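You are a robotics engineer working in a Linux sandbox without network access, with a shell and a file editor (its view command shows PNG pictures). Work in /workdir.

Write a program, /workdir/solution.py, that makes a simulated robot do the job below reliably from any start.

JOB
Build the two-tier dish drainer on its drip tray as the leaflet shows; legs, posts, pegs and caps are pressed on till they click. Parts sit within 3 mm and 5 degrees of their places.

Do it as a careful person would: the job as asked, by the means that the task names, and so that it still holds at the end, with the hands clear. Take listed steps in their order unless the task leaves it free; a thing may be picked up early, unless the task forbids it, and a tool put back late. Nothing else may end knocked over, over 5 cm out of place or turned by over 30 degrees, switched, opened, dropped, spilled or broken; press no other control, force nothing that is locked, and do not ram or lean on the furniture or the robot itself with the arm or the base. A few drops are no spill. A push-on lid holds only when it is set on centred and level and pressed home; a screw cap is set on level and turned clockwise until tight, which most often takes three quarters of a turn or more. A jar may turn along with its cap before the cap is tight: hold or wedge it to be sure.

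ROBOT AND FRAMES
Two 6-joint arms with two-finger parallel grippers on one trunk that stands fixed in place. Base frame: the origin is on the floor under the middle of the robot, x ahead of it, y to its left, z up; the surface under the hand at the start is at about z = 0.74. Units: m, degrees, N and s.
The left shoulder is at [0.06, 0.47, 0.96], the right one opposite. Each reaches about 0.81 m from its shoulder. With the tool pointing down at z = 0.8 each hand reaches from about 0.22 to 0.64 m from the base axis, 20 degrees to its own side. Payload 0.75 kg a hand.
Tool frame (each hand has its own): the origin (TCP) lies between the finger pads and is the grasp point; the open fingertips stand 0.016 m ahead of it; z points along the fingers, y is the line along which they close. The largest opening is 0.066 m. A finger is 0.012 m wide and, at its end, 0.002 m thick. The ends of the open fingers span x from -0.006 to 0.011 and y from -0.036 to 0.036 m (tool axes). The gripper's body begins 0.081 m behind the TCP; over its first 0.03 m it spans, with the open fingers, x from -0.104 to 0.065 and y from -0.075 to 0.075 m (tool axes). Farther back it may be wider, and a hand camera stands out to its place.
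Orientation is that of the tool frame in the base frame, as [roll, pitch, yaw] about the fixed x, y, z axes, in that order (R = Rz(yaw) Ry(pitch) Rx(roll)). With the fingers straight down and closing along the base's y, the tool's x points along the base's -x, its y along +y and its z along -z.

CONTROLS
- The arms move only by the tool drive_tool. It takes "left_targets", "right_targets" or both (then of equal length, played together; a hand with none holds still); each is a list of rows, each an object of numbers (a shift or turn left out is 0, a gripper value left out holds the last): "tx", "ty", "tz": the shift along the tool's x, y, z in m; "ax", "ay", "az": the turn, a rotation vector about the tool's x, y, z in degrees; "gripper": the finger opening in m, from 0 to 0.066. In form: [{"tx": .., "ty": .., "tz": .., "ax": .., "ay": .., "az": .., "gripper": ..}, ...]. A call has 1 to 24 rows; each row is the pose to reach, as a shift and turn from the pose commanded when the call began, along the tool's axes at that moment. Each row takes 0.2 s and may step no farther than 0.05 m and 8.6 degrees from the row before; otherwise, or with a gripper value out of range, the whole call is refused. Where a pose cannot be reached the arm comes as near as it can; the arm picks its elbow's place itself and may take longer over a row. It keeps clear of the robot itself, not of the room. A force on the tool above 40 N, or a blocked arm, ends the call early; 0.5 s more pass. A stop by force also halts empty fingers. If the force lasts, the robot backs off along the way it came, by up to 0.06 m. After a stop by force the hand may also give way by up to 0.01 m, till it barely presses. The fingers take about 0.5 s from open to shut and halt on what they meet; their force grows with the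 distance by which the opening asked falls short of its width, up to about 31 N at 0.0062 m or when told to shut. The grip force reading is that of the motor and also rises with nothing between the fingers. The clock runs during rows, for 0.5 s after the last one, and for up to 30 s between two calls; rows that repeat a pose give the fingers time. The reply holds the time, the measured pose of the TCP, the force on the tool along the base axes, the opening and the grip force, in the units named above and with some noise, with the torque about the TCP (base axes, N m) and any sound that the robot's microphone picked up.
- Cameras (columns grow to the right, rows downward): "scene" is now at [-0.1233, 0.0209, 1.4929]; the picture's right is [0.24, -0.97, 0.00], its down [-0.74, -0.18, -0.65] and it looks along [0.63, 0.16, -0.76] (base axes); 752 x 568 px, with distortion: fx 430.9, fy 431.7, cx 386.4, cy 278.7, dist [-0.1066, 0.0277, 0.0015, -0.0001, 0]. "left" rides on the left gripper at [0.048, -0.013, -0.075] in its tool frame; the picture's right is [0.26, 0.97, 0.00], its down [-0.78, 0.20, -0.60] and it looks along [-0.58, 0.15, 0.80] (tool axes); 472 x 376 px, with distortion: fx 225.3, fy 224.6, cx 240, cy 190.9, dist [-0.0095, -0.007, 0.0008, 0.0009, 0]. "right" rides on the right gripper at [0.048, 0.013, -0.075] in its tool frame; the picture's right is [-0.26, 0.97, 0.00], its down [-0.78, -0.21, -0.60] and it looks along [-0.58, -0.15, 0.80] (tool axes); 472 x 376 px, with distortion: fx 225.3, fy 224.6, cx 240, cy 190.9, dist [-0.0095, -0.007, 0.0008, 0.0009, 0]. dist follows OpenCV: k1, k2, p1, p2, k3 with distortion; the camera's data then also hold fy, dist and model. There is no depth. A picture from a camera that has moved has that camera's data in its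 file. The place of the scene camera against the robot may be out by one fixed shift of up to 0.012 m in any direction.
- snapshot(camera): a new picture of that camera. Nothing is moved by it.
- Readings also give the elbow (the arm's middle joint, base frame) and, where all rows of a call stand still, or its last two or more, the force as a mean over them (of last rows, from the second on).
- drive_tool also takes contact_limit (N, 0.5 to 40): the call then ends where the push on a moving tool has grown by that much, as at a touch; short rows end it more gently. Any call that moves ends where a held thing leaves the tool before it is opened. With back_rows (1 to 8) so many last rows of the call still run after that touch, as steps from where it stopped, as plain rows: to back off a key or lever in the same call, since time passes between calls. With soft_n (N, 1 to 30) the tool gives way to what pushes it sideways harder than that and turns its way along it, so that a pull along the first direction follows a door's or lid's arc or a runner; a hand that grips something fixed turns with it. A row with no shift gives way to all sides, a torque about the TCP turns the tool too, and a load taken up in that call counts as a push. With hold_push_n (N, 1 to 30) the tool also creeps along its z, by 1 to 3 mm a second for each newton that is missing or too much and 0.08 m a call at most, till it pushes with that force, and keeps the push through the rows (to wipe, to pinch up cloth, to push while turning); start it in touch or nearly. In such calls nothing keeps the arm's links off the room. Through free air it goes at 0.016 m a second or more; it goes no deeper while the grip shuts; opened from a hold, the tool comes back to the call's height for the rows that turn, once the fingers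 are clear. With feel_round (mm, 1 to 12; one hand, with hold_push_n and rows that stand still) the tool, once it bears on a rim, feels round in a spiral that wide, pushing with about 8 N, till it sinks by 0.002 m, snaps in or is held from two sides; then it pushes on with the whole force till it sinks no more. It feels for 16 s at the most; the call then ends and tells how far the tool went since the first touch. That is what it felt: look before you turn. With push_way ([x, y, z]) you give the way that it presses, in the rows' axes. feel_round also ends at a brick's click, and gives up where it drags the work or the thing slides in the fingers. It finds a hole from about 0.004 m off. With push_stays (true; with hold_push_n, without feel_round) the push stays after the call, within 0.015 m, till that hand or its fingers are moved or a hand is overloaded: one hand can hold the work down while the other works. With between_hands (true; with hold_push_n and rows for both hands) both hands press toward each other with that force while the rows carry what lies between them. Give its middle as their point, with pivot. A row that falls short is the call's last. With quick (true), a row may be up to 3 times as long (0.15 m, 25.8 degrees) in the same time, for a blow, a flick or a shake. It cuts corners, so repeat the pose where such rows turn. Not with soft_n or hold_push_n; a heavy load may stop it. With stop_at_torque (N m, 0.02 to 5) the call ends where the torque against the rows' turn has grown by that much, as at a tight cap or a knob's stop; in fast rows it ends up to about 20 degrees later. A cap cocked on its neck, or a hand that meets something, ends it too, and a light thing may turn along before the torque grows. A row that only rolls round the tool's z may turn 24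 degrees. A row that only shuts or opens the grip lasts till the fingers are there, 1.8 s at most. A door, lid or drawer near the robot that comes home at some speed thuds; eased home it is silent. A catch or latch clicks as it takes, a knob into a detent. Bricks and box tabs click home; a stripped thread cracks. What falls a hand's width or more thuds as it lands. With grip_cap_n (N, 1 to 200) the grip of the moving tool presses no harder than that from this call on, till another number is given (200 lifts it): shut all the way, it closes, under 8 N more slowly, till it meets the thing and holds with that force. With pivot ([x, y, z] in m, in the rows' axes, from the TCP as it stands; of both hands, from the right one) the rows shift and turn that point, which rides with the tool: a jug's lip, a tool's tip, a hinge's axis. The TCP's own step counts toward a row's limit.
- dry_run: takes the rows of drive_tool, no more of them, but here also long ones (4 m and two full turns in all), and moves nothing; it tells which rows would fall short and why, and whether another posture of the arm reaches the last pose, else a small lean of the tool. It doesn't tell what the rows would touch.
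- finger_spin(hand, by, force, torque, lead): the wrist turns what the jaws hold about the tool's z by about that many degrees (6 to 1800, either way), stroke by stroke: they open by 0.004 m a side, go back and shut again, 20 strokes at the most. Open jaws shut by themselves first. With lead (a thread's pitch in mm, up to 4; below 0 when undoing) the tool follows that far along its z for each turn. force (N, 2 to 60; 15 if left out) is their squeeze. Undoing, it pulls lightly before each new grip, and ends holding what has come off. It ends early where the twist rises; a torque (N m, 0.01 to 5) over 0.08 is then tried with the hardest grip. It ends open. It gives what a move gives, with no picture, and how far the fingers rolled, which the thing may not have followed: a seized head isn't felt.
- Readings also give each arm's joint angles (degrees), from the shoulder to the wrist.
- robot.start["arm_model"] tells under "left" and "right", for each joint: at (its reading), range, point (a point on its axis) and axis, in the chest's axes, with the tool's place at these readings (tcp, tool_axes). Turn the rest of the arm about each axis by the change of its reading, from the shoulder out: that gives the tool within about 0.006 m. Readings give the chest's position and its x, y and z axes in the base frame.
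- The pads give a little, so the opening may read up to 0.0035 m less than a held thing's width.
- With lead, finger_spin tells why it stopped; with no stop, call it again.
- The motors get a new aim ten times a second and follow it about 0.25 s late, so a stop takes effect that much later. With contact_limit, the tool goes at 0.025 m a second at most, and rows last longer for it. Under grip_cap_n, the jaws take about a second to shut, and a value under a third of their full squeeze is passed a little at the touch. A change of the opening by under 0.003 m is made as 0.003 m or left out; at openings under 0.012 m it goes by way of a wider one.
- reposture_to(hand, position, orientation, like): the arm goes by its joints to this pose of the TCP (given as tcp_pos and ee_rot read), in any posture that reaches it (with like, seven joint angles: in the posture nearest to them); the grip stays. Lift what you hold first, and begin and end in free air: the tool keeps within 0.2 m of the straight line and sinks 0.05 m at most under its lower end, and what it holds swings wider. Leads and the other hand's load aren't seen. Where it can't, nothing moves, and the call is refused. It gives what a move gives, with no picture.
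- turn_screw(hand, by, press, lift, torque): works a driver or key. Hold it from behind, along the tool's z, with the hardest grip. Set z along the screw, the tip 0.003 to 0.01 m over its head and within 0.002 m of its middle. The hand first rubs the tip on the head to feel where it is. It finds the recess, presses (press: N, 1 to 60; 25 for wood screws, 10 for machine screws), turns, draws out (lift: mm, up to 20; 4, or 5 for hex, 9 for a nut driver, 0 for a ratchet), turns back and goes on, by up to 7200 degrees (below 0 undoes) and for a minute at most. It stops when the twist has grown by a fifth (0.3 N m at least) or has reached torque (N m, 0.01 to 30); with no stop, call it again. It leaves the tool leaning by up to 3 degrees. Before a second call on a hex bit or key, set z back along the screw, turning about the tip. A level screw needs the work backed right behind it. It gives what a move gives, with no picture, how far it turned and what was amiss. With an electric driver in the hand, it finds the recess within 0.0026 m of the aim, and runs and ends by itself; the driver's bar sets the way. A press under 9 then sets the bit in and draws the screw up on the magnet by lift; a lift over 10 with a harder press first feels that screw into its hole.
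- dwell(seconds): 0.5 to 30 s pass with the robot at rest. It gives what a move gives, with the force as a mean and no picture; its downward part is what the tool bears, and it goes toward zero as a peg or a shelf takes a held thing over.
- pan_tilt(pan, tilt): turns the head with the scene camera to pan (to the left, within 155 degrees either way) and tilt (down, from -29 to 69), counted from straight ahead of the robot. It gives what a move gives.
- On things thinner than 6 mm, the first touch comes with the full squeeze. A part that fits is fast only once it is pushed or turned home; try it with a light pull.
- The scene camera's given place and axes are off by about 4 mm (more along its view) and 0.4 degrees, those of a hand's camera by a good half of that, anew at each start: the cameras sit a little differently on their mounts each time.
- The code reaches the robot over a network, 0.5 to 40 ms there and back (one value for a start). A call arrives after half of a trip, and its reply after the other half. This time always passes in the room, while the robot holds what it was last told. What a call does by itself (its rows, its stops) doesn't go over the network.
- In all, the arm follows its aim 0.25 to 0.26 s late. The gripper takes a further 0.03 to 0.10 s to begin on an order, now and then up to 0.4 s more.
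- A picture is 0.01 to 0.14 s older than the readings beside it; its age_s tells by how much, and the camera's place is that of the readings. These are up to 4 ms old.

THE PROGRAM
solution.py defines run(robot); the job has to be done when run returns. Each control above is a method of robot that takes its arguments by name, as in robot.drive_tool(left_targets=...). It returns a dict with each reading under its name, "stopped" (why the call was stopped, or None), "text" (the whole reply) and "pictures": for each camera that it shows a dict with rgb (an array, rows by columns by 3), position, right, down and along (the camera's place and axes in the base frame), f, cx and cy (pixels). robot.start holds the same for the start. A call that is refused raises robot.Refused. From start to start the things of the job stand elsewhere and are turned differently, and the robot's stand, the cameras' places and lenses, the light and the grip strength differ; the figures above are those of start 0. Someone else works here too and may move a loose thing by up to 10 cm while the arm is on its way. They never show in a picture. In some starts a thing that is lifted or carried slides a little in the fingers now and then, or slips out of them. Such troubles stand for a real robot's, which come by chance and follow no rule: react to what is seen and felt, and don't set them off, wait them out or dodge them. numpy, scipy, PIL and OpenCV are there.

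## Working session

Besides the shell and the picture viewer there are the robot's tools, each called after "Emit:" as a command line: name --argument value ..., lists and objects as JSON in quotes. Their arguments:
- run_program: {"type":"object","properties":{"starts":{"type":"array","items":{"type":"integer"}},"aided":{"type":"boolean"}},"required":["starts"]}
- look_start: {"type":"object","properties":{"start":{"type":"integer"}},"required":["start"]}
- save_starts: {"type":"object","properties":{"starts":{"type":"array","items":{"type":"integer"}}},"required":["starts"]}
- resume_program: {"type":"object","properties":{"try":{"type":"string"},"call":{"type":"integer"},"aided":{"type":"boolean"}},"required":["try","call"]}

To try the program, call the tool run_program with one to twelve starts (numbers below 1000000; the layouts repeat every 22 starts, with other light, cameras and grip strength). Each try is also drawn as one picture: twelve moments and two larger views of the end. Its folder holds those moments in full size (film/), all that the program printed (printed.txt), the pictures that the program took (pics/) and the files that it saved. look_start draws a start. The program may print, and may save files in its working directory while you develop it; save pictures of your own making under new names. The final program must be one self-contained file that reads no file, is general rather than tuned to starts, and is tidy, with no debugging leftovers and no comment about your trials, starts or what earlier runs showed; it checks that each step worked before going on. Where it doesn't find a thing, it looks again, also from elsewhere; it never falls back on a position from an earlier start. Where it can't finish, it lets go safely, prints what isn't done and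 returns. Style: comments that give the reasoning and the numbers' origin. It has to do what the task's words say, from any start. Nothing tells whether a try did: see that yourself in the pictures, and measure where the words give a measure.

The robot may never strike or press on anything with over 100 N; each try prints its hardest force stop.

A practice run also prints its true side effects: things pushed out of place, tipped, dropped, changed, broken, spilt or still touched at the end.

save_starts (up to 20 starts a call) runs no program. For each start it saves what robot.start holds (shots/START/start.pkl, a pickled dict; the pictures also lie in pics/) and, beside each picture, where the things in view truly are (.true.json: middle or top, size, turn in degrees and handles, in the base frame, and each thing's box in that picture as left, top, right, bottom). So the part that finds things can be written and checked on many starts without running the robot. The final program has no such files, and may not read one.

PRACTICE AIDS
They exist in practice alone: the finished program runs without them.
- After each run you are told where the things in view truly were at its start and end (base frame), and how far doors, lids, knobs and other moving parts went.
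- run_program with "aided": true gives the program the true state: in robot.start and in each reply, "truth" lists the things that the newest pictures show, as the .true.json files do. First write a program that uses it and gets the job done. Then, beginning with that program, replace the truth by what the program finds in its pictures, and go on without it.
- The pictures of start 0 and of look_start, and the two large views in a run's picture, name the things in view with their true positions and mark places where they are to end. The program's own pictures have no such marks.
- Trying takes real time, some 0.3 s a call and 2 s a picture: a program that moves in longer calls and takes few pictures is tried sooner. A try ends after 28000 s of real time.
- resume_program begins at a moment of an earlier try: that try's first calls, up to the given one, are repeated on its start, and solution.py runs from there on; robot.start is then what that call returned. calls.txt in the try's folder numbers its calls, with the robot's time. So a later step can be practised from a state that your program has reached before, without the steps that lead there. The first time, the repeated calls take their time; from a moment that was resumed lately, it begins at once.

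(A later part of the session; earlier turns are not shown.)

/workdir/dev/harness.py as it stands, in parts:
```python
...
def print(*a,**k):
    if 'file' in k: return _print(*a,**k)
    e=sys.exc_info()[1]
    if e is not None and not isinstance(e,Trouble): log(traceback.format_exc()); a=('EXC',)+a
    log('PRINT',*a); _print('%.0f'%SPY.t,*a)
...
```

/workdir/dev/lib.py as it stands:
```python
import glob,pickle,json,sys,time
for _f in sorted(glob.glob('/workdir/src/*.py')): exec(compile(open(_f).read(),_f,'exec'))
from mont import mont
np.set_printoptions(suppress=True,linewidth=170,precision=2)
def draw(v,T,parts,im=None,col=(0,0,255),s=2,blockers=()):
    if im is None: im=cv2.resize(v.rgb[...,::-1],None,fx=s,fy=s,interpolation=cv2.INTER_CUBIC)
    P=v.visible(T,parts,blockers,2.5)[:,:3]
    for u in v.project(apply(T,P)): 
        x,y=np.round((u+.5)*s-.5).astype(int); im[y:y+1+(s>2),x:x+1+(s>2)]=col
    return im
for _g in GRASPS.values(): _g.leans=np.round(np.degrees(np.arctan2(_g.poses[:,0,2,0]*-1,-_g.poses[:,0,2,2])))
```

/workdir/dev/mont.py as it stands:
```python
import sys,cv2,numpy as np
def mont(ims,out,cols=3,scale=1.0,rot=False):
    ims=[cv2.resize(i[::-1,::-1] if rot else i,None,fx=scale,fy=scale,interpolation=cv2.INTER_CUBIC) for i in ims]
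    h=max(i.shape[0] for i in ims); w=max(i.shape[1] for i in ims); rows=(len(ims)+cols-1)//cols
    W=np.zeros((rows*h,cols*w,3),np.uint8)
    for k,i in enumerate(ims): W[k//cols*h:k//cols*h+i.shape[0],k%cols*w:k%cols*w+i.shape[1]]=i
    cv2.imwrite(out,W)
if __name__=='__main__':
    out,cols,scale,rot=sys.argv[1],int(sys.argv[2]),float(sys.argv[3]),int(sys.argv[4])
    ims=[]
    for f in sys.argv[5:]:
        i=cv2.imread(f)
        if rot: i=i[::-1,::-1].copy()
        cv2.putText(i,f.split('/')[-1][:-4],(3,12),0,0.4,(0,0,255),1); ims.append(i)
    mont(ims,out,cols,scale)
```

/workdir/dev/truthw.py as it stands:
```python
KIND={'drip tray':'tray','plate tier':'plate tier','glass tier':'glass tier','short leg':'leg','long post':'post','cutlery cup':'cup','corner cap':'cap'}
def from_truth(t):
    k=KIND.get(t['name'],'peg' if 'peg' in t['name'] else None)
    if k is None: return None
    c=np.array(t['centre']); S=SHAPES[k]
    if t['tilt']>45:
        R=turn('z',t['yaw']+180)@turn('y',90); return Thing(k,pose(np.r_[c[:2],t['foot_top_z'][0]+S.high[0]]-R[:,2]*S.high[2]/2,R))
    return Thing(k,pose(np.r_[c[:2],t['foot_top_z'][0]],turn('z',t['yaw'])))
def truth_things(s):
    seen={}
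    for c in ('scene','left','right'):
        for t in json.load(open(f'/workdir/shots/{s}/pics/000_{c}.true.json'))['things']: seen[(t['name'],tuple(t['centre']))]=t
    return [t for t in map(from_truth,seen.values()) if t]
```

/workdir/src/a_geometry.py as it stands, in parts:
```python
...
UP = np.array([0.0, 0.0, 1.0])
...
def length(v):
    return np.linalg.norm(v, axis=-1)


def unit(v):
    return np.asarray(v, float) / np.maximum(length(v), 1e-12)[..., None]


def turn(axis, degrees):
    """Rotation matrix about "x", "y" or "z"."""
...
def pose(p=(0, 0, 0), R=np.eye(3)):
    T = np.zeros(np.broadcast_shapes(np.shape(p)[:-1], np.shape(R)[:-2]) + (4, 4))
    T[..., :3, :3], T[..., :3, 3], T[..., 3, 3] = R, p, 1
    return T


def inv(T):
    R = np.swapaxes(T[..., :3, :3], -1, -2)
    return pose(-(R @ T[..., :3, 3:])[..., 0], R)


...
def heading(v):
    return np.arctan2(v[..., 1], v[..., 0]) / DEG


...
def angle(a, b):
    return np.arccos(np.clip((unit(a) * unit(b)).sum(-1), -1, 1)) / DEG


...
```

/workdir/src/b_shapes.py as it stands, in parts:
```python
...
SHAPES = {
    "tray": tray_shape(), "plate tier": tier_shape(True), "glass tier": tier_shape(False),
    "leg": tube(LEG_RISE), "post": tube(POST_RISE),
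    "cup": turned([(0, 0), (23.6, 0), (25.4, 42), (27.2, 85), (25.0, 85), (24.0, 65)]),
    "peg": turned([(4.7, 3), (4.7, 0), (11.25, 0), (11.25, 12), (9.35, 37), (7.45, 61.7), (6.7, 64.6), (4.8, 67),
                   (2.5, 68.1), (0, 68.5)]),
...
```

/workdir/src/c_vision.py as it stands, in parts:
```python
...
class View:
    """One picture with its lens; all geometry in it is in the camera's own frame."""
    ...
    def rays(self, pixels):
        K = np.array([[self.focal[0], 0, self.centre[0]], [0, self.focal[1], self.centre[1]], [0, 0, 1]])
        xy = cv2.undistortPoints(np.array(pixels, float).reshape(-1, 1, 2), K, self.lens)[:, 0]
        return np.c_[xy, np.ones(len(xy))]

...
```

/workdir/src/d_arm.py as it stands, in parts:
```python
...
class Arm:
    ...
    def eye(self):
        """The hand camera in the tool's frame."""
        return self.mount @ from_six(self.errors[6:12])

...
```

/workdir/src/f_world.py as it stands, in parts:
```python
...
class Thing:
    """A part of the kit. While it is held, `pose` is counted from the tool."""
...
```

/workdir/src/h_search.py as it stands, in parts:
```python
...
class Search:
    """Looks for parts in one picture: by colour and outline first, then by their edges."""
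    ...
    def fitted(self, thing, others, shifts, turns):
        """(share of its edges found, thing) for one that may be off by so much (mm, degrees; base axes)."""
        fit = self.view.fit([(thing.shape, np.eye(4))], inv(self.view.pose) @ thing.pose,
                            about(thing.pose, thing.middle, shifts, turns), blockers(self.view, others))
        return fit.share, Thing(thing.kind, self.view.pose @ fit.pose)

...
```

```bash
cd /workdir && cat src/g_grasps.py; sed -n 1,50p src/f_world.py; sed -n 60,200p dev/harness.py; cat dev/solution_dev.py; cat runs/039_start518/pics/659_left.json
```

```text
# ---------------------------------------------------------------- grasps

PAD = np.array([4.7, 0, 10]) * MM   # the middle of a fingertip's pad, in the tool's frame
CLEAR = 8 * MM                      # the fingers open this much wider than what they take
HOVER = 0.035                       # grasps and seats are approached from this far above


class Grasps:
    """The ways to hold one kind of part, from rows (point, orientation, how far out on the pads, width, cost, firm).

    poses[k, v]: the tool in the part's frame. The variants v of a grasp k are the same thing
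    to the part, by its symmetry, so one may be used to pick it and another to put it down.
    Only firm grasps serve to press a part on.
    """

    def __init__(self, kind, rows, spins):
        points, R, outs, widths, costs, firm = (np.array(column) for column in zip(*rows))
        poses = pose(points * MM, R) @ pose(-PAD - outs[:, None] * MM * UP)
        hands = (hand_points(min(width * MM + CLEAR, WIDE), False) for width in widths)
        clear = np.array([(SHAPES[kind].distance(apply(T, hand)) > need - 1 * MM).all()
                          for T, (hand, need) in zip(poses, hands)])
        self.spins = pose(R=turn("z", spins))
        self.poses = self.spins @ poses[clear, None]
        self.widths, self.costs, self.points = widths[clear] * MM, costs[clear], points[clear]
        # What pressing costs more: a camera that is level with the part's foot sees its seat edge-on.
        eye = apply(poses, np.array(CAMERA_MOUNT["left"][:3]) * (MM, 0, MM))[:, 2]
        self.pressing = np.where(firm, np.interp(eye, (0.005, 0.025), (8, 0)), np.inf)[clear]

    def like(self, k):
        """Which grasps differ from this one by less than 10 mm and 10 degrees."""
        turns = to_six(inv(self.poses[k, 0]) @ self.poses[:, 0])[:, 3:]
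        return (length(self.points - self.points[k]) < 10) & (length(turns) < 10 * DEG)


def leaning(yaw, lean):
    """The tool's orientation from above. A positive lean lowers the side of the hand that the camera is on."""
    return turn("z", yaw) @ turn("y", -lean) @ DOWN


def round_grasps(kind, heights, width, ends):
    """Across the axis at these heights (mm), from any side and at any lean.

    Held by the very tips, a part can be had from a little farther off and nearer the table. One that
    lies far out or in a corner may have to be taken by one of its `ends` (height, width), or end to end.
    """
    leans = [0, 12, 24, 32, 38, 42, 45, 48, 52, 58, 66, 78, 90]
    leans += [180 - lean for lean in leans[5:-1]]

    def across(height, width, lean, out, cost):
        end_on = np.interp(abs(lean + 27), (8, 28), (1, 0))   # at this lean the camera sees the part from its end
        cost += (min(abs(lean), 90) / 60) ** 2 + 0.4 * out + end_on * height / 100
        return (0, 0, height), leaning(0, lean), out, width, cost, out == 0

    rows = [across(height, width, lean, out, 0.3 * i) for i, height in enumerate(heights)
            for lean in leans + [-lean for lean in leans[1:]] for out in ((0,) if -60 < lean < 0 else (0, 3.5))]
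    rows += [across(*end, sign * (90 + side * slant), 3.5, 3)
             for end, side in zip(ends, (1, -1)) for slant in (0, 20, 35, 45, 52) for sign in (1, -1)]
    tall = SHAPES[kind].high[2] / MM
    if tall * MM + CLEAR < WIDE:
        rows += [((0, 0, tall / 2), turn("x", side) @ DOWN, 0, tall, 6, False) for side in (90, -90)]
    return Grasps(kind, rows, np.arange(0, 360, 10))


def tier_grasps(kind):
    """Pinching a wall, rib or stud, with any lean in its plane; the nearer the middle, the better.

    Beyond 40 degrees the camera gets so low that the tier's wall hides the drainer from it.
    """
    holds = [((WALL_X, 0, 18), 90, 3.2), ((0, WALL_Y, 18), 0, 3.2)]
    if kind == "plate tier":
        holds += [((x, 0, 15), 90, 2.9) for x in (0, 22, 44, 66, 88)]
    else:
        holds += [((0, 0, 15.5), yaw, 8.8) for yaw in range(0, 180, 20)] + [((PEG_PITCH, 0, 15.5), 90, 8.8)]
    return Grasps(kind, [(point, leaning(yaw + flip, lean), 0, width,
                          length(np.array(point[:2])) / 30 + (lean / 50) ** 2 + max(lean - 40, 0) / 5, True)
                         for point, yaw, width in holds for flip in (0, 180)
                         for lean in (-36, -24, -12, 0, 12, 24, 32, 40, 46, 54)], np.array([0, 180]))


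GRASPS = {row[0]: round_grasps(*row) for row in (
    ("leg", [19], 20.7, [(7, 20.7), (25, 20.7)]), ("post", [75, 50], 20.7, [(8, 20.7), (88, 20.7)]),
    ("peg", [30], 20.2, [(7, 22.5), (56, 16.5)]), ("cap", [10.5], 24.1, []), ("cup", [72, 45], 54.4, [(12, 49)]))}
GRASPS.update({kind: tier_grasps(kind) for kind in ("plate tier", "glass tier")})


def over_table(tools, openings):
    """How much more room the hand has over the table than it needs."""
    up, room = tools[:, 2, :3], []
    for corners, apart in ((np.vstack(FINGER), openings / 2), (np.vstack(BODY), 0)):
        lowest = up[:, ::2] @ corners[:, ::2].T - np.abs(up[:, 1:2] * corners[:, 1]) - needed(corners)
        room.append(lowest.min(1) - np.abs(up[:, 1]) * apart)
    return np.minimum(*room) + tools[:, 2, 3] - TABLE


def rate(arm, world, tools, widths, pressing=False, give=0):
    """The cost of closing or opening the fingers at these tool poses; infinite where it cannot be done.

    Without a world, only the table and the arm's reach count. A plan is made without `give` and
    carried out with it, since a close look shifts things by a millimetre or two.
    """
    openings = np.broadcast_to(np.minimum(widths + CLEAR, WIDE), len(tools))
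    # The table's height is well known; but a part that swivels under a push brings the hand down.
    least = (3 if pressing else 12) * (over_table(tools, openings) + give * 3 * MM)
    costs, chosen = np.full(len(tools), np.inf), np.nonzero(least > 0)[0]
    q = arm.joints(shifted(tools[chosen], np.array([0, 0.4, 1.1])[:, None, None] * HOVER * UP))
    room = arm.room(q, give).min(0)
    if pressing:   # the shoulder's aim must be able to go on beyond the seat
        room = np.minimum(room, JOINT_HIGH[1] - 3 + give - q[0, :, 1] + arm.errors[1])
    chosen, q, room = chosen[room > 0], q[:, room > 0], room[room > 0]
    least = np.minimum(least[chosen], 0.02)
    for opening, postures in itertools.product(np.unique(openings), q if world else ()):
        left = (least > 0) & (openings[chosen] == opening)
        if left.any():
            slack = world.slack(arm, postures[left], opening, table=False) + give * 2 * MM
            least[left] = np.minimum(least[left], slack)
    costs[chosen] = np.where(least > 0, 4 / (room + 1) + 6 * MM / (np.abs(least) + 1.5 * MM), np.inf)
    return costs


def options(arm, world, kind, T, pressing=False):
    """Costs [grasp, variant] of holding a part of this kind that is at pose T."""
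    grasps = GRASPS[kind]
    shape = grasps.poses.shape[:2]
    if length(T[:2, 3] - arm.origin[:2]) > 0.76 + SHAPES[kind].high.max():
        return np.full(shape, np.inf)
    costs = rate(arm, world, (T @ grasps.poses).reshape(-1, 4, 4), np.repeat(grasps.widths, shape[1]), pressing)
    return costs.reshape(shape) + (grasps.pressing[:, None] if pressing else 0)
# ---------------------------------------------------------------- what is in the way

FAR = 0.05   # distances beyond this are not worked out
EDGE = 0.24  # the table's front edge
# The robot's own platform and the arms' bases, with the 0.01 m more by which it keeps clear of itself.
ROBOT = Shape(boxes=[((-300, -620, 700), (178, 620, 841))],
              rounds=[(60, y, [(0, 833), (90, 833), (90, 990), (0, 990)]) for y in (470, -470)])
SKINS = {kind: skin([shape.corners], max(0.012, 0.1 * shape.high[0])) for kind, shape in SHAPES.items()}


class Thing:
    """A part of the kit. While it is held, `pose` is counted from the tool."""

    def __init__(self, kind, T, lead=0.0):
        self.kind, self.shape, self.pose = kind, SHAPES[kind], T
        self.lead = lead   # the evidence so far that it lies this way round, and not end for end

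    @property
    def middle(self):
        return apply(self.pose, (self.shape.low + self.shape.high) / 2)


def needed(points):
    """The gap that points of the hand need: the tips are placed best, the body least well."""
    return np.interp(points[:, 2], (-0.1, 0.0), (8 * MM, 1.5 * MM))


def hand_points(opening, coarse):
    fingers = np.vstack(both_fingers(FINGER_SKIN[::4] if coarse else FINGER_SKIN, opening))
    points = np.vstack([fingers, BODY_SKIN])
    return points, needed(points)


class World:
    """The table, the robot, these things and whatever else stands about (`clutter`)."""

    def __init__(self, things, clutter=None):
        self.things, self.clutter = list(things), clutter

    def without(self, thing):
        return World([t for t in self.things if t is not thing], self.clutter)

    def plus(self, things):
        return World(self.things + list(things), self.clutter)

    def distance(self, points, far=FAR):
        """How far these points are from everything but the table, up to `far`."""
        gap = np.minimum(np.full(len(points), far), far if self.clutter is None else self.clutter.distance(points))
        x, y, z = points.T.copy()
        for shape, T in [(ROBOT, np.eye(4))] + [(t.shape, t.pose) for t in self.things]:
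    if e is not None and not isinstance(e,Trouble): log(traceback.format_exc()); a=('EXC',)+a
    log('PRINT',*a); _print('%.0f'%SPY.t,*a)
def wrapm(cls,name,before=None,after=None):
    f=getattr(cls,name)
    def g(self,*a,**k):
        if before: before(self,*a,**k)
        t=time.process_time(); r=f(self,*a,**k)
        if after: after(self,r,time.process_time()-t,*a,**k)
        return r
    setattr(cls,name,g)
def true_near(thing):
    th=[t for t in (SPY.truth or []) if from_truth(t) and from_truth(t).kind==thing.kind]
    if not th: return None
    t=min(th,key=lambda t:length(np.array(t['centre'])-thing.middle)); d=(np.array(t['centre'])-thing.middle)*1e3; return '%s tilt %d'%(d,t['tilt']) if length(d)<50 else None
wrapm(Job,'move',before=lambda s,t,m,seat=None:log('===== MOVE',t.kind,t.middle*1e3,'axis',t.pose[:3,2],' > '.join('%s lean %d at %s%s to %s'%(a.name,GRASPS[t.kind].leans[k],GRASPS[t.kind].points[k].astype(int).tolist(),'' if np.isfinite(GRASPS[t.kind].pressing[k]) else ' tip','seat' if T is None else str(np.round(T[:3,3]*1e3).astype(int).tolist())+str(np.round(T[:3,2],1).tolist())) for a,k,T in m),'' if seat is None else seat[:3,3]*1e3))
wrapm(Hands,'twist',before=lambda s,t,a,tools,w:log('===== TWIST',a.name,t.kind,t.middle*1e3,'heading %.0f radial %.0f skew %.0f'%(heading(t.pose[:3,2]),heading(t.middle-a.origin),90-angle(tools[0][:3,1],UP))))
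wrapm(Hands,'put_away',before=lambda s,a:log('===== PUT AWAY',a.load.kind))
wrapm(Eyes,'travel',before=lambda s,a,*x:a.load is not None and FAULT.random()<CONF['drop'].get(a.load.kind,0) and [s.park(o) for o in s.arms if o is not a] and DROP.__setitem__(0,FAULT.integers(1,CONF.get('late',1)+1)))
wrapm(Eyes,'search_closely',before=lambda s,n:any(map(s.missing,STEPS)) and log('===== SEARCH',n))
wrapm(Eyes,'see_loose',after=lambda s,r,dt,a,t:log(' loose',t.middle*1e3,'hd %.0f lead %.2f'%(heading(t.pose[:3,2]),t.lead),'truth-',true_near(t)))
wrapm(Eyes,'see_load',after=lambda s,r,dt,a,v:PRESS[0] is None and log(' load open %.1f'%(a.opening*1e3),'F %.0f'%a.reply[a.name+'_finger_force'],'truth-',true_near(Thing(a.load.kind,a.tool@a.load.pose))))
wrapm(Eyes,'calibrate',after=lambda s,r,dt,a:log('errors',a.errors[:6],a.errors[6:9]*1e3,a.errors[9:12]/DEG,a.errors[12:]*1e3))
wrapm(Eyes,'take_stock',after=lambda s,r,dt,*a,**k:any(map(s.missing,STEPS)) and log('stock %.0fs'%dt,k,{k:s.missing(k) for k in STEPS if s.missing(k)}))
wrapm(Hands,'close_on',after=lambda s,r,dt,a,*x:log(' closed %.1f'%(a.opening*1e3),'off',six(inv(r)@a.tool),'q',a.q))
wrapm(Hands,'check_seat',after=lambda s,r,dt,a:log(' SEAT',s.built[-1].kind,LASTFIT[0],'truth-',true_near(s.drainer[-1])))
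PRESS=[None]
wrapm(Hands,'feed',before=lambda s,a,T,tool:(PRESS.__setitem__(0,T),state(a,'start q %s'%a.q)),after=lambda s,r,dt,*a:r is None and (PRESS.__setitem__(0,None),log(' NOT FED')))
wrapm(Hands,'press',after=lambda s,r,dt,*a:(PRESS.__setitem__(0,None),log(' pressed',r)))
wrapm(Job,'recover',before=lambda s:PRESS.__setitem__(0,None))
def state(a,what):
    off=inv(PRESS[0])@a.tool@a.load.pose; log('  ',what,'at',off[:3,3]*1e3,'axis',off[:2,2]/DEG,'F',a.force,'open %.1f'%(a.opening*1e3))
wrapm(Hands,'push',after=lambda s,r,dt,a,T,tool,force:state(a,'push %s'%force))
_find=Search.find
def find(self,*a,**k):
    View.fit=_fit
    try: return _find(self,*a,**k)
    finally: View.fit=fit
Search.find=find
_lodged=Search.find_lodged
def find_lodged(self,kind,known,seat):
    View.fit=_fit; t=time.process_time()
    try: r=_lodged(self,kind,known,seat)
    finally: View.fit=fit
    tr=[(x['centre'],x['tilt'],x['yaw']) for x in SPY.truth or [] if x['name']==kind]
    log(' LODGED',[(x.middle*1e3,angle(x.pose[:3,2],UP).round(),heading(x.pose[:3,0]).round()) for x in r],'truth',tr,'%.0fs'%(time.process_time()-t))
    pickle.dump(dict(pic=SPY.pic,pose=self.view.pose,free=self.view.free,kind=kind,known=[(x.kind,x.pose) for x in known],truth=tr),open('lodged%d.pkl'%SPY.n,'wb'))
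    return r
Search.find_lodged=find_lodged
_undone=Job.undone
Job.undone=lambda s:{} if len(s.built)>CONF.get('stop',99) else _undone(s)
def save_state(J):
    seats=[(k,[i for i,x in enumerate(STEPS[k]) if x is b.pose][0]) if b.kind!='tray' else None for b in J.built for k in [b.kind]]
    d=dict(job={k:v for k,v in J.__dict__.items() if k not in('recover','robot','arms','calibration','built','loose','doubted','clutter')},
      arms=[{k:v for k,v in a.__dict__.items() if k not in('robot','errors','load')} for a in J.arms],values=J.calibration.values,spread=J.calibration.spread,seats=seats,
      loose=[(t.kind,t.pose,t.lead) for t in J.loose],clutter=J.clutter.__dict__,t=SPY.t)
    for a in d['arms']: a['reply']={k:v for k,v in a['reply'].items() if k!='pictures'}
    d['clutter']={k:(v.astype(np.float16) if v.dtype==float else v) for k,v in d['clutter'].items()}
    pickle.dump(d,open('state%d.pkl'%SPY.n,'wb')); log('STATE',SPY.n)
def load_state(J,path):
    d=pickle.load(open(path,'rb')); J.__dict__.update(d['job']); J.calibration.values[:]=d['values']; J.calibration.spread=d['spread']
    for a,x in zip(J.arms,d['arms']): a.__dict__.update(x)
    J.built=[Thing('tray',np.eye(4)) if x is None else Thing(x[0],STEPS[x[0]][x[1]]) for x in d['seats']]; J.loose=[Thing(*x) for x in d['loose']]
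    J.clutter=Clutter.__new__(Clutter); J.clutter.__dict__.update({k:(v.astype(float) if v.dtype==np.float16 else v) for k,v in d['clutter'].items()})
wrapm(Job,'advance',before=lambda s,k:save_state(s))
def run(robot):
    global FAULT
    FAULT=np.random.default_rng(int(robot.start['pictures']['scene']['rgb'].sum()) if robot.start['time']<1 else CONF.get('seed',1))
    J=Job(spy(robot))
    if robot.start['time']>1:
        path=open('/workdir/dev/resume.txt').read().strip(); load_state(J,path); SPY.n=int(path.split('state')[-1][:-4]); log('resumed',path,robot.start['time'])
        prep=Job.recover; first=[1]
        J.recover=lambda:first.pop() if first else prep(J)
    try: J.work()
    except BaseException: log(traceback.format_exc()); print('CRASH',traceback.format_exc()[-300:])
    try:
        if SPY.truth is not None and not J.undone(): J.travel(J.arms[0],J.viewpoints(J.arms[0],np.tile(J.drainer[-6].middle,(900,1)),np.random.default_rng(0))[0]); J.arms[0].look(); log('FINAL',[(t['name'],t['centre'],t['tilt']) for t in SPY.truth if t['tilt']]); J.park(J.arms[0])
    except Exception as e: log('final',e)
    print('built',len(J.built)-1,'of 18, cpu %.0f'%time.process_time())
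exec(open('/workdir/dev/harness.py').read())
{"position": [0.274, 0.0598, 0.802], "right": [0.0323, 0.9842, -0.174], "down": [0.0437, 0.1727, 0.984], "along": [0.9985, -0.0394, -0.0375], "f": 225.3, "cx": 240.0, "cy": 190.9, "fy": 224.6, "dist": [-0.0095, -0.007, 0.0008, 0.0009, 0], "model": "radial", "age_s": 0.088}
```

```bash
cd /workdir/dev && sed -n 150,200p ../src/b_shapes.py; grep -n "def look" -A22 ../src/d_arm.py; cat > t70.py <<'E'
exec(open('/workdir/dev/lib.py').read())
d='/workdir/runs/039_start518/pics/'
def load(n):
    j=json.load(open(d+n+'.json')); j['rgb']=cv2.imread(d+n+'.png')[...,::-1]; return View(j)
ims=[]
for n in ['659_left','667_left','719_left','861_left','869_left','941_left']:
    v=load(n); S=Search(v)
    p=cv2.GaussianBlur(S.paint['cap'],(0,0),10); y,x=np.unravel_index(p.argmax(),p.shape)
    ray=unit(v.rays([x,y])[0]@v.pose[:3,:3].T); true=np.array([.37,.054,.753])
    mid=v.pose[:3,3]+ray*length(true-v.pose[:3,3])
    res=[]
    for tilt in (0,45,90,115,135,180):
        for yaw in range(0,360,30) if 0<tilt<180 else [0]:
            R=turn('z',yaw)@turn('y',tilt); t=Thing('cap',pose(mid-R@np.array([0,0,.0105]),R))
            sh,s=S.fitted(t,[],(3,3,3),(12,12,12)); res.append((sh,tilt,yaw,s))
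    res.sort(key=lambda r:-r[0])
    print(n,[(round(r[0],2),round(angle(r[3].pose[:3,2],UP)),round(heading(r[3].pose[:3,2]))) for r in res[:6]])
    ims.append(draw(v,inv(v.pose)@res[0][3].pose,[(SHAPES['cap'],np.eye(4))],s=4)[max(0,4*y-200):][:400,4*x-200:4*x+200])
cv2.imwrite('/tmp/a.png',np.vstack([np.hstack(ims[:3]),np.hstack(ims[3:])]))
E
python t70.py
```

```text
             + rectangle(x - wall, y - wall, TRAY_FLOOR, -1, 1))
    stud = [(15, TRAY_FLOOR), (11.9, TRAY_FLOOR), (11.9, STUD_SEAT)] + spigot(5.8, STUD_SEAT, 22.2)
    ring = [(35, TRAY_FLOOR), (30.1, TRAY_FLOOR), (30.1, 18.4), (25.5, 18.4), (25.5, TRAY_FLOOR)]
    return Shape(lines, [(RACK_X + a, b, stud) for a, b in CORNERS] + [(RING_X, 0, ring)],
                 walls(x, y, wall, 0, top) + [((-x, -y, 0), (x, y, TRAY_FLOOR))])


def tier_shape(ribbed):
    """A frame with a sleeve at each corner, nine slats and a centre strip; ribs or three studs on it."""
    half, floor, slat, strip = 1.6, 4.15, 4.75, 12.8
    x, y, slats = WALL_X + half, WALL_Y + half, np.arange(-88, 89, 22)
    lines = (rectangle(x, y, WALL_TOP, 1, -1, 17) + rectangle(x, y, 0.3, gap=17)
             + rectangle(x - 2 * half, y - 2 * half, WALL_TOP, -1, -1, 14))
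    boxes = walls(x, y, 2 * half, 0, WALL_TOP) + [((-x, -strip, 0), (x, strip, floor))]
    rounds = [(a, b, [(0, 0), (13, 0), (13, TIER_RISE)] + spigot(5.7, TIER_RISE, 42.2, 0.9)) for a, b in CORNERS]
    for a, b in zip(np.r_[2 * half - x, slats + slat], np.r_[slats - slat, x - 2 * half]):
        lines += [((a, s * strip, floor), (b, s * strip, floor), (0, s, 0), -1) for s in (1, -1)]
    for at in slats:
        boxes.append(((at - slat, -y, 0), (at + slat, y, floor)))
        for s, t in grid((1, -1), (1, -1)):
            lines.append(((at + s * slat, t * strip, floor), (at + s * slat, t * 66, floor), (s, 0, 0), -1))
        if ribbed:
            boxes += [((at - 1.45, -wide, floor), (at + 1.45, wide, top)) for wide, top in ((28, 22), (34, 13))]
            for s in (1, -1):
                foot, top = np.array([at + s * 1.45, 39.6, floor]), np.array([at + s * 1.45, 27.8, 22])
                other = np.array([1, -1, 1])
                lines += [(a, b, (s, 0, 0), dark) for a, b, dark in (
                    (top, top * other, -1), (foot, foot * other, 1), (foot, top, 0), (foot * other, top * other, 0))]
    if not ribbed:
        stud = [(12.8, floor), (11.8, floor), (11.8, PEG_SEAT)] + spigot(4.4, PEG_SEAT, 17.6, 0.9)
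        rounds += [(k * PEG_PITCH, 0, stud) for k in (-1, 0, 1)]
    return Shape(lines, rounds, boxes)


def turned(profile):
    return Shape(rounds=[(0, 0, profile)])


def tube(rise):
    """A leg or post: a socket below, a spigot above."""
    return turned([(6.1, 3), (6.1, 0), (10.35, 0), (10.35, rise)] + spigot(5.8, rise, rise + 12.1))


SHAPES = {
    "tray": tray_shape(), "plate tier": tier_shape(True), "glass tier": tier_shape(False),
    "leg": tube(LEG_RISE), "post": tube(POST_RISE),
    "cup": turned([(0, 0), (23.6, 0), (25.4, 42), (27.2, 85), (25.0, 85), (24.0, 65)]),
    "peg": turned([(4.7, 3), (4.7, 0), (11.25, 0), (11.25, 12), (9.35, 37), (7.45, 61.7), (6.7, 64.6), (4.8, 67),
                   (2.5, 68.1), (0, 68.5)]),
    "cap": turned([(6.1, 3), (6.1, 0), (12.05, 0), (12.05, 13), (11.3, 17), (7.8, 19.6), (4, 20.7), (0, 21)]),
}
267:    def look(self):
268-        """A picture of the hand camera, at its calibrated place and with the fingers masked."""
269-        view = View(self.robot.snapshot(camera=self.name)["pictures"][self.name])
270-        view.pose = self.camera
271-        self.looks += 1
272-        for piece in FINGER:
273-            for finger in both_fingers(piece, self.opening):
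274-                view.cover(apply(inv(self.eye), finger), 5)
275-        return view
276-
277-    def resting_aim(self):
278-        return self.reading - (self.lag_terms(self.reading, np.zeros(6)) * self.lag).sum(1)
279-
280-    def reset_aim(self):
281-        """Rows count from the commanded pose, which no reading tells; an absolute move makes it known."""
282-        aim = self.resting_aim()
283-        T = shifted(chain(aim)[2], self.shoulder)
284-        try:
285-            self.take_in(self.robot.reposture_to(
286-                hand=self.name, position=T[:3, 3].tolist(), like=np.insert(aim * self.mirror, 2, 0).tolist(),
287-                orientation=Rotation.from_matrix(T[:3, :3]).as_euler("xyz", degrees=True).tolist()))
288-            self.aim, self.unsure = aim, False
289-        except self.robot.Refused:   # too near to something; after a stop, the measured pose is the commanded one
659_left [(np.float64(0.78), 57, 130), (np.float64(0.76), 62, 128), (np.float64(0.71), 64, 162), (np.float64(0.7), 121, -51), (np.float64(0.69), 82, -154), (np.float64(0.69), 121, -51)]
667_left [(np.float64(0.82), 69, -34), (np.float64(0.8), 69, -32), (np.float64(0.79), 55, 127), (np.float64(0.78), 56, 129), (np.float64(0.78), 54, 126), (np.float64(0.78), 53, 127)]
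719_left [(np.float64(0.81), 62, 132), (np.float64(0.79), 58, 131), (np.float64(0.78), 58, 130), (np.float64(0.76), 122, -51), (np.float64(0.75), 122, -51), (np.float64(0.75), 122, -51)]
861_left [(np.float64(0.81), 58, 127), (np.float64(0.8), 62, 128), (np.float64(0.78), 57, 130), (np.float64(0.76), 61, 130), (np.float64(0.71), 121, -50), (np.float64(0.7), 121, -51)]
869_left [(np.float64(0.81), 67, -35), (np.float64(0.76), 55, 127), (np.float64(0.75), 53, 127), (np.float64(0.74), 57, 126), (np.float64(0.74), 59, 128), (np.float64(0.73), 60, 131)]
941_left [(np.float64(0.81), 58, 127), (np.float64(0.8), 57, 129), (np.float64(0.8), 58, 126), (np.float64(0.79), 63, 128), (np.float64(0.75), 62, 130), (np.float64(0.73), 122, -50)]
```

View /tmp/a.png

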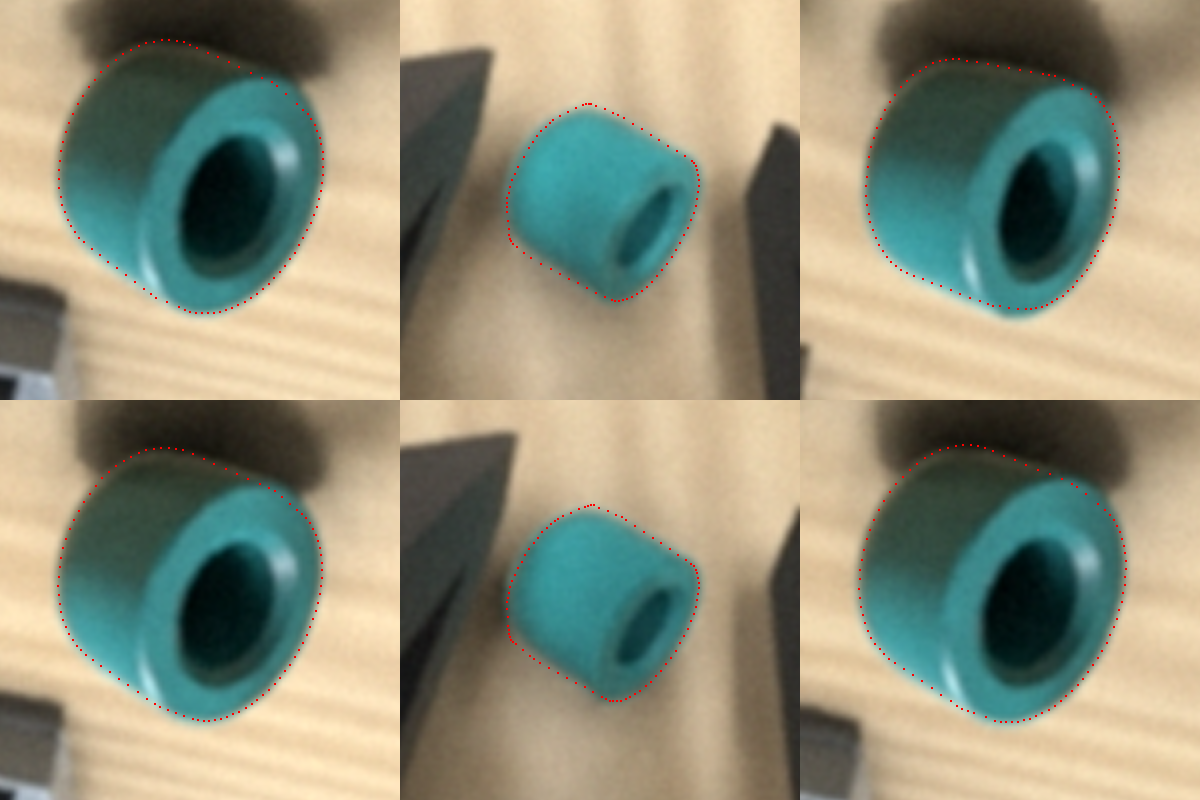

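```bash
cd /workdir && python - <<'E'
import glob,re,collections
C=collections.defaultdict(list)
for f in sorted(glob.glob('runs/*/log.txt')):
    kind=None
    for l in open(f,errors='ignore'):
        m=re.search(r'===== (?:MOVE|TWIST \w+) (\w+)',l)
        if m: kind=m.group(1)
        m=re.search(r' loose .*tilt (\d+)',l)
        if m and kind: C[kind].append((int(m.group(1)),f.split('/')[1]))
for k,v in C.items():
    print(k,sorted(collections.Counter(t for t,_ in v).items()))
print(sorted(set(x for x in C['cap'] if x[0]>5)))
E
grep -l "cap is not where\|cap slipped\|cap has not stayed" runs/*/log.txt | tr '\n' ' '; sed -n 1,135p src/b_shapes.py; cat dev/truthw.py
```

```text
leg [(0, 7), (90, 347), (91, 11), (96, 1)]
plate [(0, 62), (11, 2), (12, 2), (13, 2), (14, 1), (15, 1), (16, 3)]
cup [(0, 73), (88, 1), (89, 1)]
post [(0, 303), (90, 45)]
glass [(0, 62), (8, 1), (10, 1), (30, 2), (42, 2)]
cap [(0, 255), (90, 2), (180, 7)]
peg [(0, 1), (95, 22)]
[(90, '026_start199'), (90, '026_start213'), (180, '025_start105'), (180, '026_start199'), (180, '026_start213')]
runs/022_start67/log.txt runs/025_start105/log.txt runs/026_start199/log.txt runs/026_start213/log.txt runs/034_start409/log.txt runs/038_start504/log.txt # ---------------------------------------------------------------- shapes

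class Shape:
    """A rigid thing, made of straight edges, bodies of revolution about z and boxes (given in mm).

    lines: (from, to, wall, dark). Where a level face meets an upright one, `wall` is the
        upright one's normal and `dark` is -1 if it lies below the edge, +1 if above: lit from
        above it is the darker one, which tells an edge from its parallel neighbours.
    rounds: (x, y, profile), the profile a list of (radius, z) that runs up the outside.
    boxes: (low corner, high corner); they hide what lies behind them, and are in the way.
    """

    def __init__(self, lines=(), rounds=(), boxes=()):
        self.lines = [(np.array(a) * MM, np.array(b) * MM, np.array(wall), dark) for a, b, wall, dark in lines]
        self.rounds = [(np.array([x, y, 0.0]) * MM, np.array(p, float) * MM) for x, y, p in rounds]
        self.boxes = np.array(boxes, float).reshape(-1, 2, 3) * MM
        # Each rising piece of a profile as (x, y, least radius, from z, to z, greatest radius).
        self.drums = np.array([(c[0], c[1], min(a[0], b[0]), a[1], b[1], max(a[0], b[0])) for c, p in self.rounds
                               for a, b in zip(p, p[1:]) if b[1] > a[1]]).reshape(-1, 6)
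        ring = level(np.arange(0, 360, 30))
        self.pieces = [grid(*box.T) for box in self.boxes] + [
            np.vstack([c + r * ring + z * UP for r, z in p[i:i + 2]])
            for c, p in self.rounds for i in range(len(p) - 1) if p[i + 1, 1] > p[i, 1]]
        self.corners = np.vstack(self.pieces)
        self.low, self.high = self.corners.min(0), self.corners.max(0)

    def distance(self, points):
        """How far these points are from the shape; negative inside."""
        x, y, z = points.T[:, None]
        (x0, y0, z0), (x1, y1, z1) = self.boxes.transpose(1, 2, 0)[..., None]
        cx, cy, _, foot, top, radius = self.drums.T[..., None]
        nearest = np.full(len(points), np.inf)
        for out in ([np.maximum(x0 - x, x - x1), np.maximum(y0 - y, y - y1), np.maximum(z0 - z, z - z1)],
                    [np.hypot(x - cx, y - cy) - radius, np.maximum(foot - z, z - top)]):
            gap = np.sqrt(sum(np.maximum(o, 0) ** 2 for o in out)) + np.minimum(np.max(out, 0), 0)
            nearest = np.minimum(nearest, gap.min(0, initial=np.inf))
        return nearest

    def edges(self, eye, focal, spacing, upright):
        """Rows (point, tangent, way to the dark side or 0), about `spacing` pixels apart."""
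        rows = [np.zeros((0, 9))]

        def straight(a, b, dark=0):
            way, middle = b - a, (a + b) / 2 - eye
            far, size = np.sqrt(middle @ middle), np.sqrt(way @ way)
            across = np.sqrt(max(size ** 2 - (way @ middle / far) ** 2, 0))
            n = int(min(across * focal / max(far, 0.05) / spacing + 0.5, 70))
            if n:
                rows.append(np.c_[a + (np.arange(n)[:, None] + 0.5) / n * way,
                                  np.tile(np.r_[way / size, 0, 0, dark], (n, 1))])

        for a, b, wall, dark in self.lines:
            straight(a, b, dark * (wall @ (eye - a) > 0 and eye[2] > a[2]))
        for centre, profile in self.rounds:
            e = eye - centre
            run = np.diff(profile, axis=0)
            normal = unit(run[:, ::-1] * (1, -1))
            reach = np.hypot(e[0], e[1])
            # A face is seen where normal_r * reach * cos(bearing) exceeds this.
            limit = normal[:, 0] * profile[:-1, 0] + normal[:, 1] * (profile[:-1, 1] - e[2])
            for i in range(len(run)):
                if abs(limit[i]) < normal[i, 0] * reach:
                    for side in (1, -1):
                        out = level(heading(e) + side * np.arccos(limit[i] / normal[i, 0] / reach) / DEG)
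                        straight(*(centre + r * out + z * UP for r, z in profile[i:i + 2]))
            for i in range(1, len(run)):
                r, z = profile[i]
                far = max(np.hypot(reach, e[2] - z), 0.03)
                n = int(np.clip(2 * np.pi * r * focal / far / spacing * 1.3, 8, 80))
                a = np.arange(n) * 2 * np.pi / n
                out, zero = np.c_[np.cos(a), np.sin(a), np.zeros(n)], np.zeros(n)
                below, above = (normal[k, 0] * (out @ e) > limit[k] for k in (i - 1, i))
                crease = below & above & (normal[i - 1] @ normal[i] < 0.6)
                dark = upright * crease * (run[i, 1] if normal[i, 1] < normal[i - 1, 1] else -run[i - 1, 1])
                ring = np.c_[centre + r * out + z * UP, -out[:, 1], out[:, 0], zero, zero, zero, np.sign(dark)]
                rows.append(ring[(below != above) | crease])
        return np.vstack(rows)

    def hides(self, eye, points, grow=-0.3 * MM):
        """Which of these points lie behind the shape (or inside it), seen from the eye."""
        ray = points - eye
        ray[np.abs(ray) < 1e-9] = 1e-9
        hidden = np.zeros(len(points), bool)
        if len(self.boxes):
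            a = (self.boxes[:, None, 0] - grow - eye) / ray
            b = (self.boxes[:, None, 1] + grow - eye) / ray
            enter, leave = np.minimum(a, b).max(2), np.maximum(a, b).min(2)
            hidden |= ((enter < leave) & (enter < 1) & (leave > 0)).any(0)
        if len(self.drums):
            off = eye[:2] - self.drums[:, :2]
            qa, qb = (ray[:, :2] ** 2).sum(1), off @ ray[:, :2].T
            root = qb ** 2 - qa * ((off ** 2).sum(1) - (self.drums[:, 2] + grow) ** 2)[:, None]
            half = np.sqrt(np.maximum(root, 0))
            a = (self.drums[:, 3:4] - grow - eye[2]) / ray[:, 2]
            b = (self.drums[:, 4:5] + grow - eye[2]) / ray[:, 2]
            enter = np.maximum((-qb - half) / qa, np.minimum(a, b))
            leave = np.minimum((half - qb) / qa, np.maximum(a, b))
            hidden |= ((enter < leave) & (enter < 1) & (leave > 0)).any(0)
        return hidden


def skin(pieces, spacing):
    """Points about `spacing` apart on the faces of convex pieces, with their corners first."""
    points = [piece[ConvexHull(piece).vertices] for piece in pieces]
    for piece in pieces:
        for triangle in piece[ConvexHull(piece).simplices]:
            n = int(length(triangle - np.roll(triangle, 1, 0)).max() / spacing * 1.5) + 1
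            points.append(np.array([(i, j, n - i - j) for i in range(n + 1) for j in range(n + 1 - i)]) / n @ triangle)
    points = np.vstack(points)
    tree, kept = cKDTree(points), np.ones(len(points), bool)
    for i in range(len(points)):
        if kept[i]:
            kept[[k for k in tree.query_ball_point(points[i], 0.75 * spacing) if k != i]] = False
    return points[kept]


def rectangle(x, y, z, outward=1, dark=0, gap=0):
    """The edges of a level rectangle, on walls that face outward (1) or inward (-1), less its corners."""
    corners = np.array([(x, y, z), (-x, y, z), (-x, -y, z), (x, -y, z)], float)
    return [(a + gap * unit(b - a), b - gap * unit(b - a), outward * np.cross(b - a, UP), dark)
            for a, b in zip(corners, np.roll(corners, -1, 0))]


def walls(x, y, thick, z0, z1):
    """Four walls round a rectangle whose outer half sizes are x and y."""
    return [((-x, y - thick, z0), (x, y, z1)), ((-x, -y, z0), (x, thick - y, z1)),
            ((x - thick, -y, z0), (x, y, z1)), ((-x, -y, z0), (thick - x, y, z1))]


def spigot(radius, z0, z1, chamfer=1.4):
    return [(radius, z0), (radius, z1 - chamfer), (radius - chamfer, z1), (0, z1)]


# ---------------------------------------------------------------- the kit
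# Sizes in mm, measured by fitting these outlines to close-up pictures of the parts. Every part
KIND={'drip tray':'tray','plate tier':'plate tier','glass tier':'glass tier','short leg':'leg','long post':'post','cutlery cup':'cup','corner cap':'cap'}
def from_truth(t):
    k=KIND.get(t['name'],'peg' if 'peg' in t['name'] else None)
    if k is None: return None
    c=np.array(t['centre']); S=SHAPES[k]
    if t['tilt']>45:
        R=turn('z',t['yaw']+180)@turn('y',90); return Thing(k,pose(np.r_[c[:2],t['foot_top_z'][0]+S.high[0]]-R[:,2]*S.high[2]/2,R))
    return Thing(k,pose(np.r_[c[:2],t['foot_top_z'][0]],turn('z',t['yaw'])))
def truth_things(s):
    seen={}
    for c in ('scene','left','right'):
        for t in json.load(open(f'/workdir/shots/{s}/pics/000_{c}.true.json'))['things']: seen[(t['name'],tuple(t['centre']))]=t
    return [t for t in map(from_truth,seen.values()) if t]
```

```bash
cd /workdir/dev && cat > t71.py <<'E'
# collect close looks at caps, with true tilt
import glob,re,pickle,os
out=[]
for f in sorted(glob.glob('/workdir/runs/*/log.txt')):
    kind=None; last=None; d=os.path.dirname(f)
    for l in open(f,errors='ignore'):
        m=re.search(r'===== (?:MOVE|TWIST \w+) (\w+)',l)
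        if m: kind=m.group(1)
        m=re.search(r'  fit (\d+) (\w+)',l)
        if m: last=(int(m.group(1)),m.group(2))
        m=re.search(r' loose .*tilt (\d+)',l)
        if kind=='cap' and last and last[1]=='cap' and (m or 'cap is not where' in l):
            p='%s/fit%03d.pkl'%(d,last[0])
            if os.path.exists(p): out.append((p,int(m.group(1)) if m else -1))
pickle.dump(out,open('caplooks.pkl','wb'))
import collections; print(collections.Counter(t for _,t in out)); print([p for p,t in out if t==-1])
E
python t71.py; df -h /workdir | tail -1; nproc; cat mont.py; sed -n 1,12p ../runs/039_start518/calls.txt | cut -c1-200; tail -3 ../runs/039_start518/calls.txt | cut -c1-200
```

```text
Counter({0: 255, 180: 7, -1: 3, 90: 2})
['/workdir/runs/026_start199/fit359.pkl', '/workdir/runs/034_start409/fit017.pkl', '/workdir/runs/038_start504/fit279.pkl']
/dev/vda        252G   28G   54G  35% /
2
import sys,cv2,numpy as np
def mont(ims,out,cols=3,scale=1.0,rot=False):
    ims=[cv2.resize(i[::-1,::-1] if rot else i,None,fx=scale,fy=scale,interpolation=cv2.INTER_CUBIC) for i in ims]
    h=max(i.shape[0] for i in ims); w=max(i.shape[1] for i in ims); rows=(len(ims)+cols-1)//cols
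    W=np.zeros((rows*h,cols*w,3),np.uint8)
    for k,i in enumerate(ims): W[k//cols*h:k//cols*h+i.shape[0],k%cols*w:k%cols*w+i.shape[1]]=i
    cv2.imwrite(out,W)
if __name__=='__main__':
    out,cols,scale,rot=sys.argv[1],int(sys.argv[2]),float(sys.argv[3]),int(sys.argv[4])
    ims=[]
    for f in sys.argv[5:]:
        i=cv2.imread(f)
        if rot: i=i[::-1,::-1].copy()
        cv2.putText(i,f.split('/')[-1][:-4],(3,12),0,0.4,(0,0,255),1); ims.append(i)
    mont(ims,out,cols,scale)
1 0.8 s reposture_to
2 1.5 s reposture_to
3 6.0 s drive_tool
4 9.9 s drive_tool
5 11.1 s pan_tilt
6 11.1 s snapshot
7 19.9 s pan_tilt
8 19.9 s snapshot
9 22.3 s pan_tilt
10 22.3 s snapshot
11 29.2 s drive_tool
12 30.1 s drive_tool
921 1633.8 s drive_tool
922 1639.1 s drive_tool
923 1640.1 s drive_tool
```

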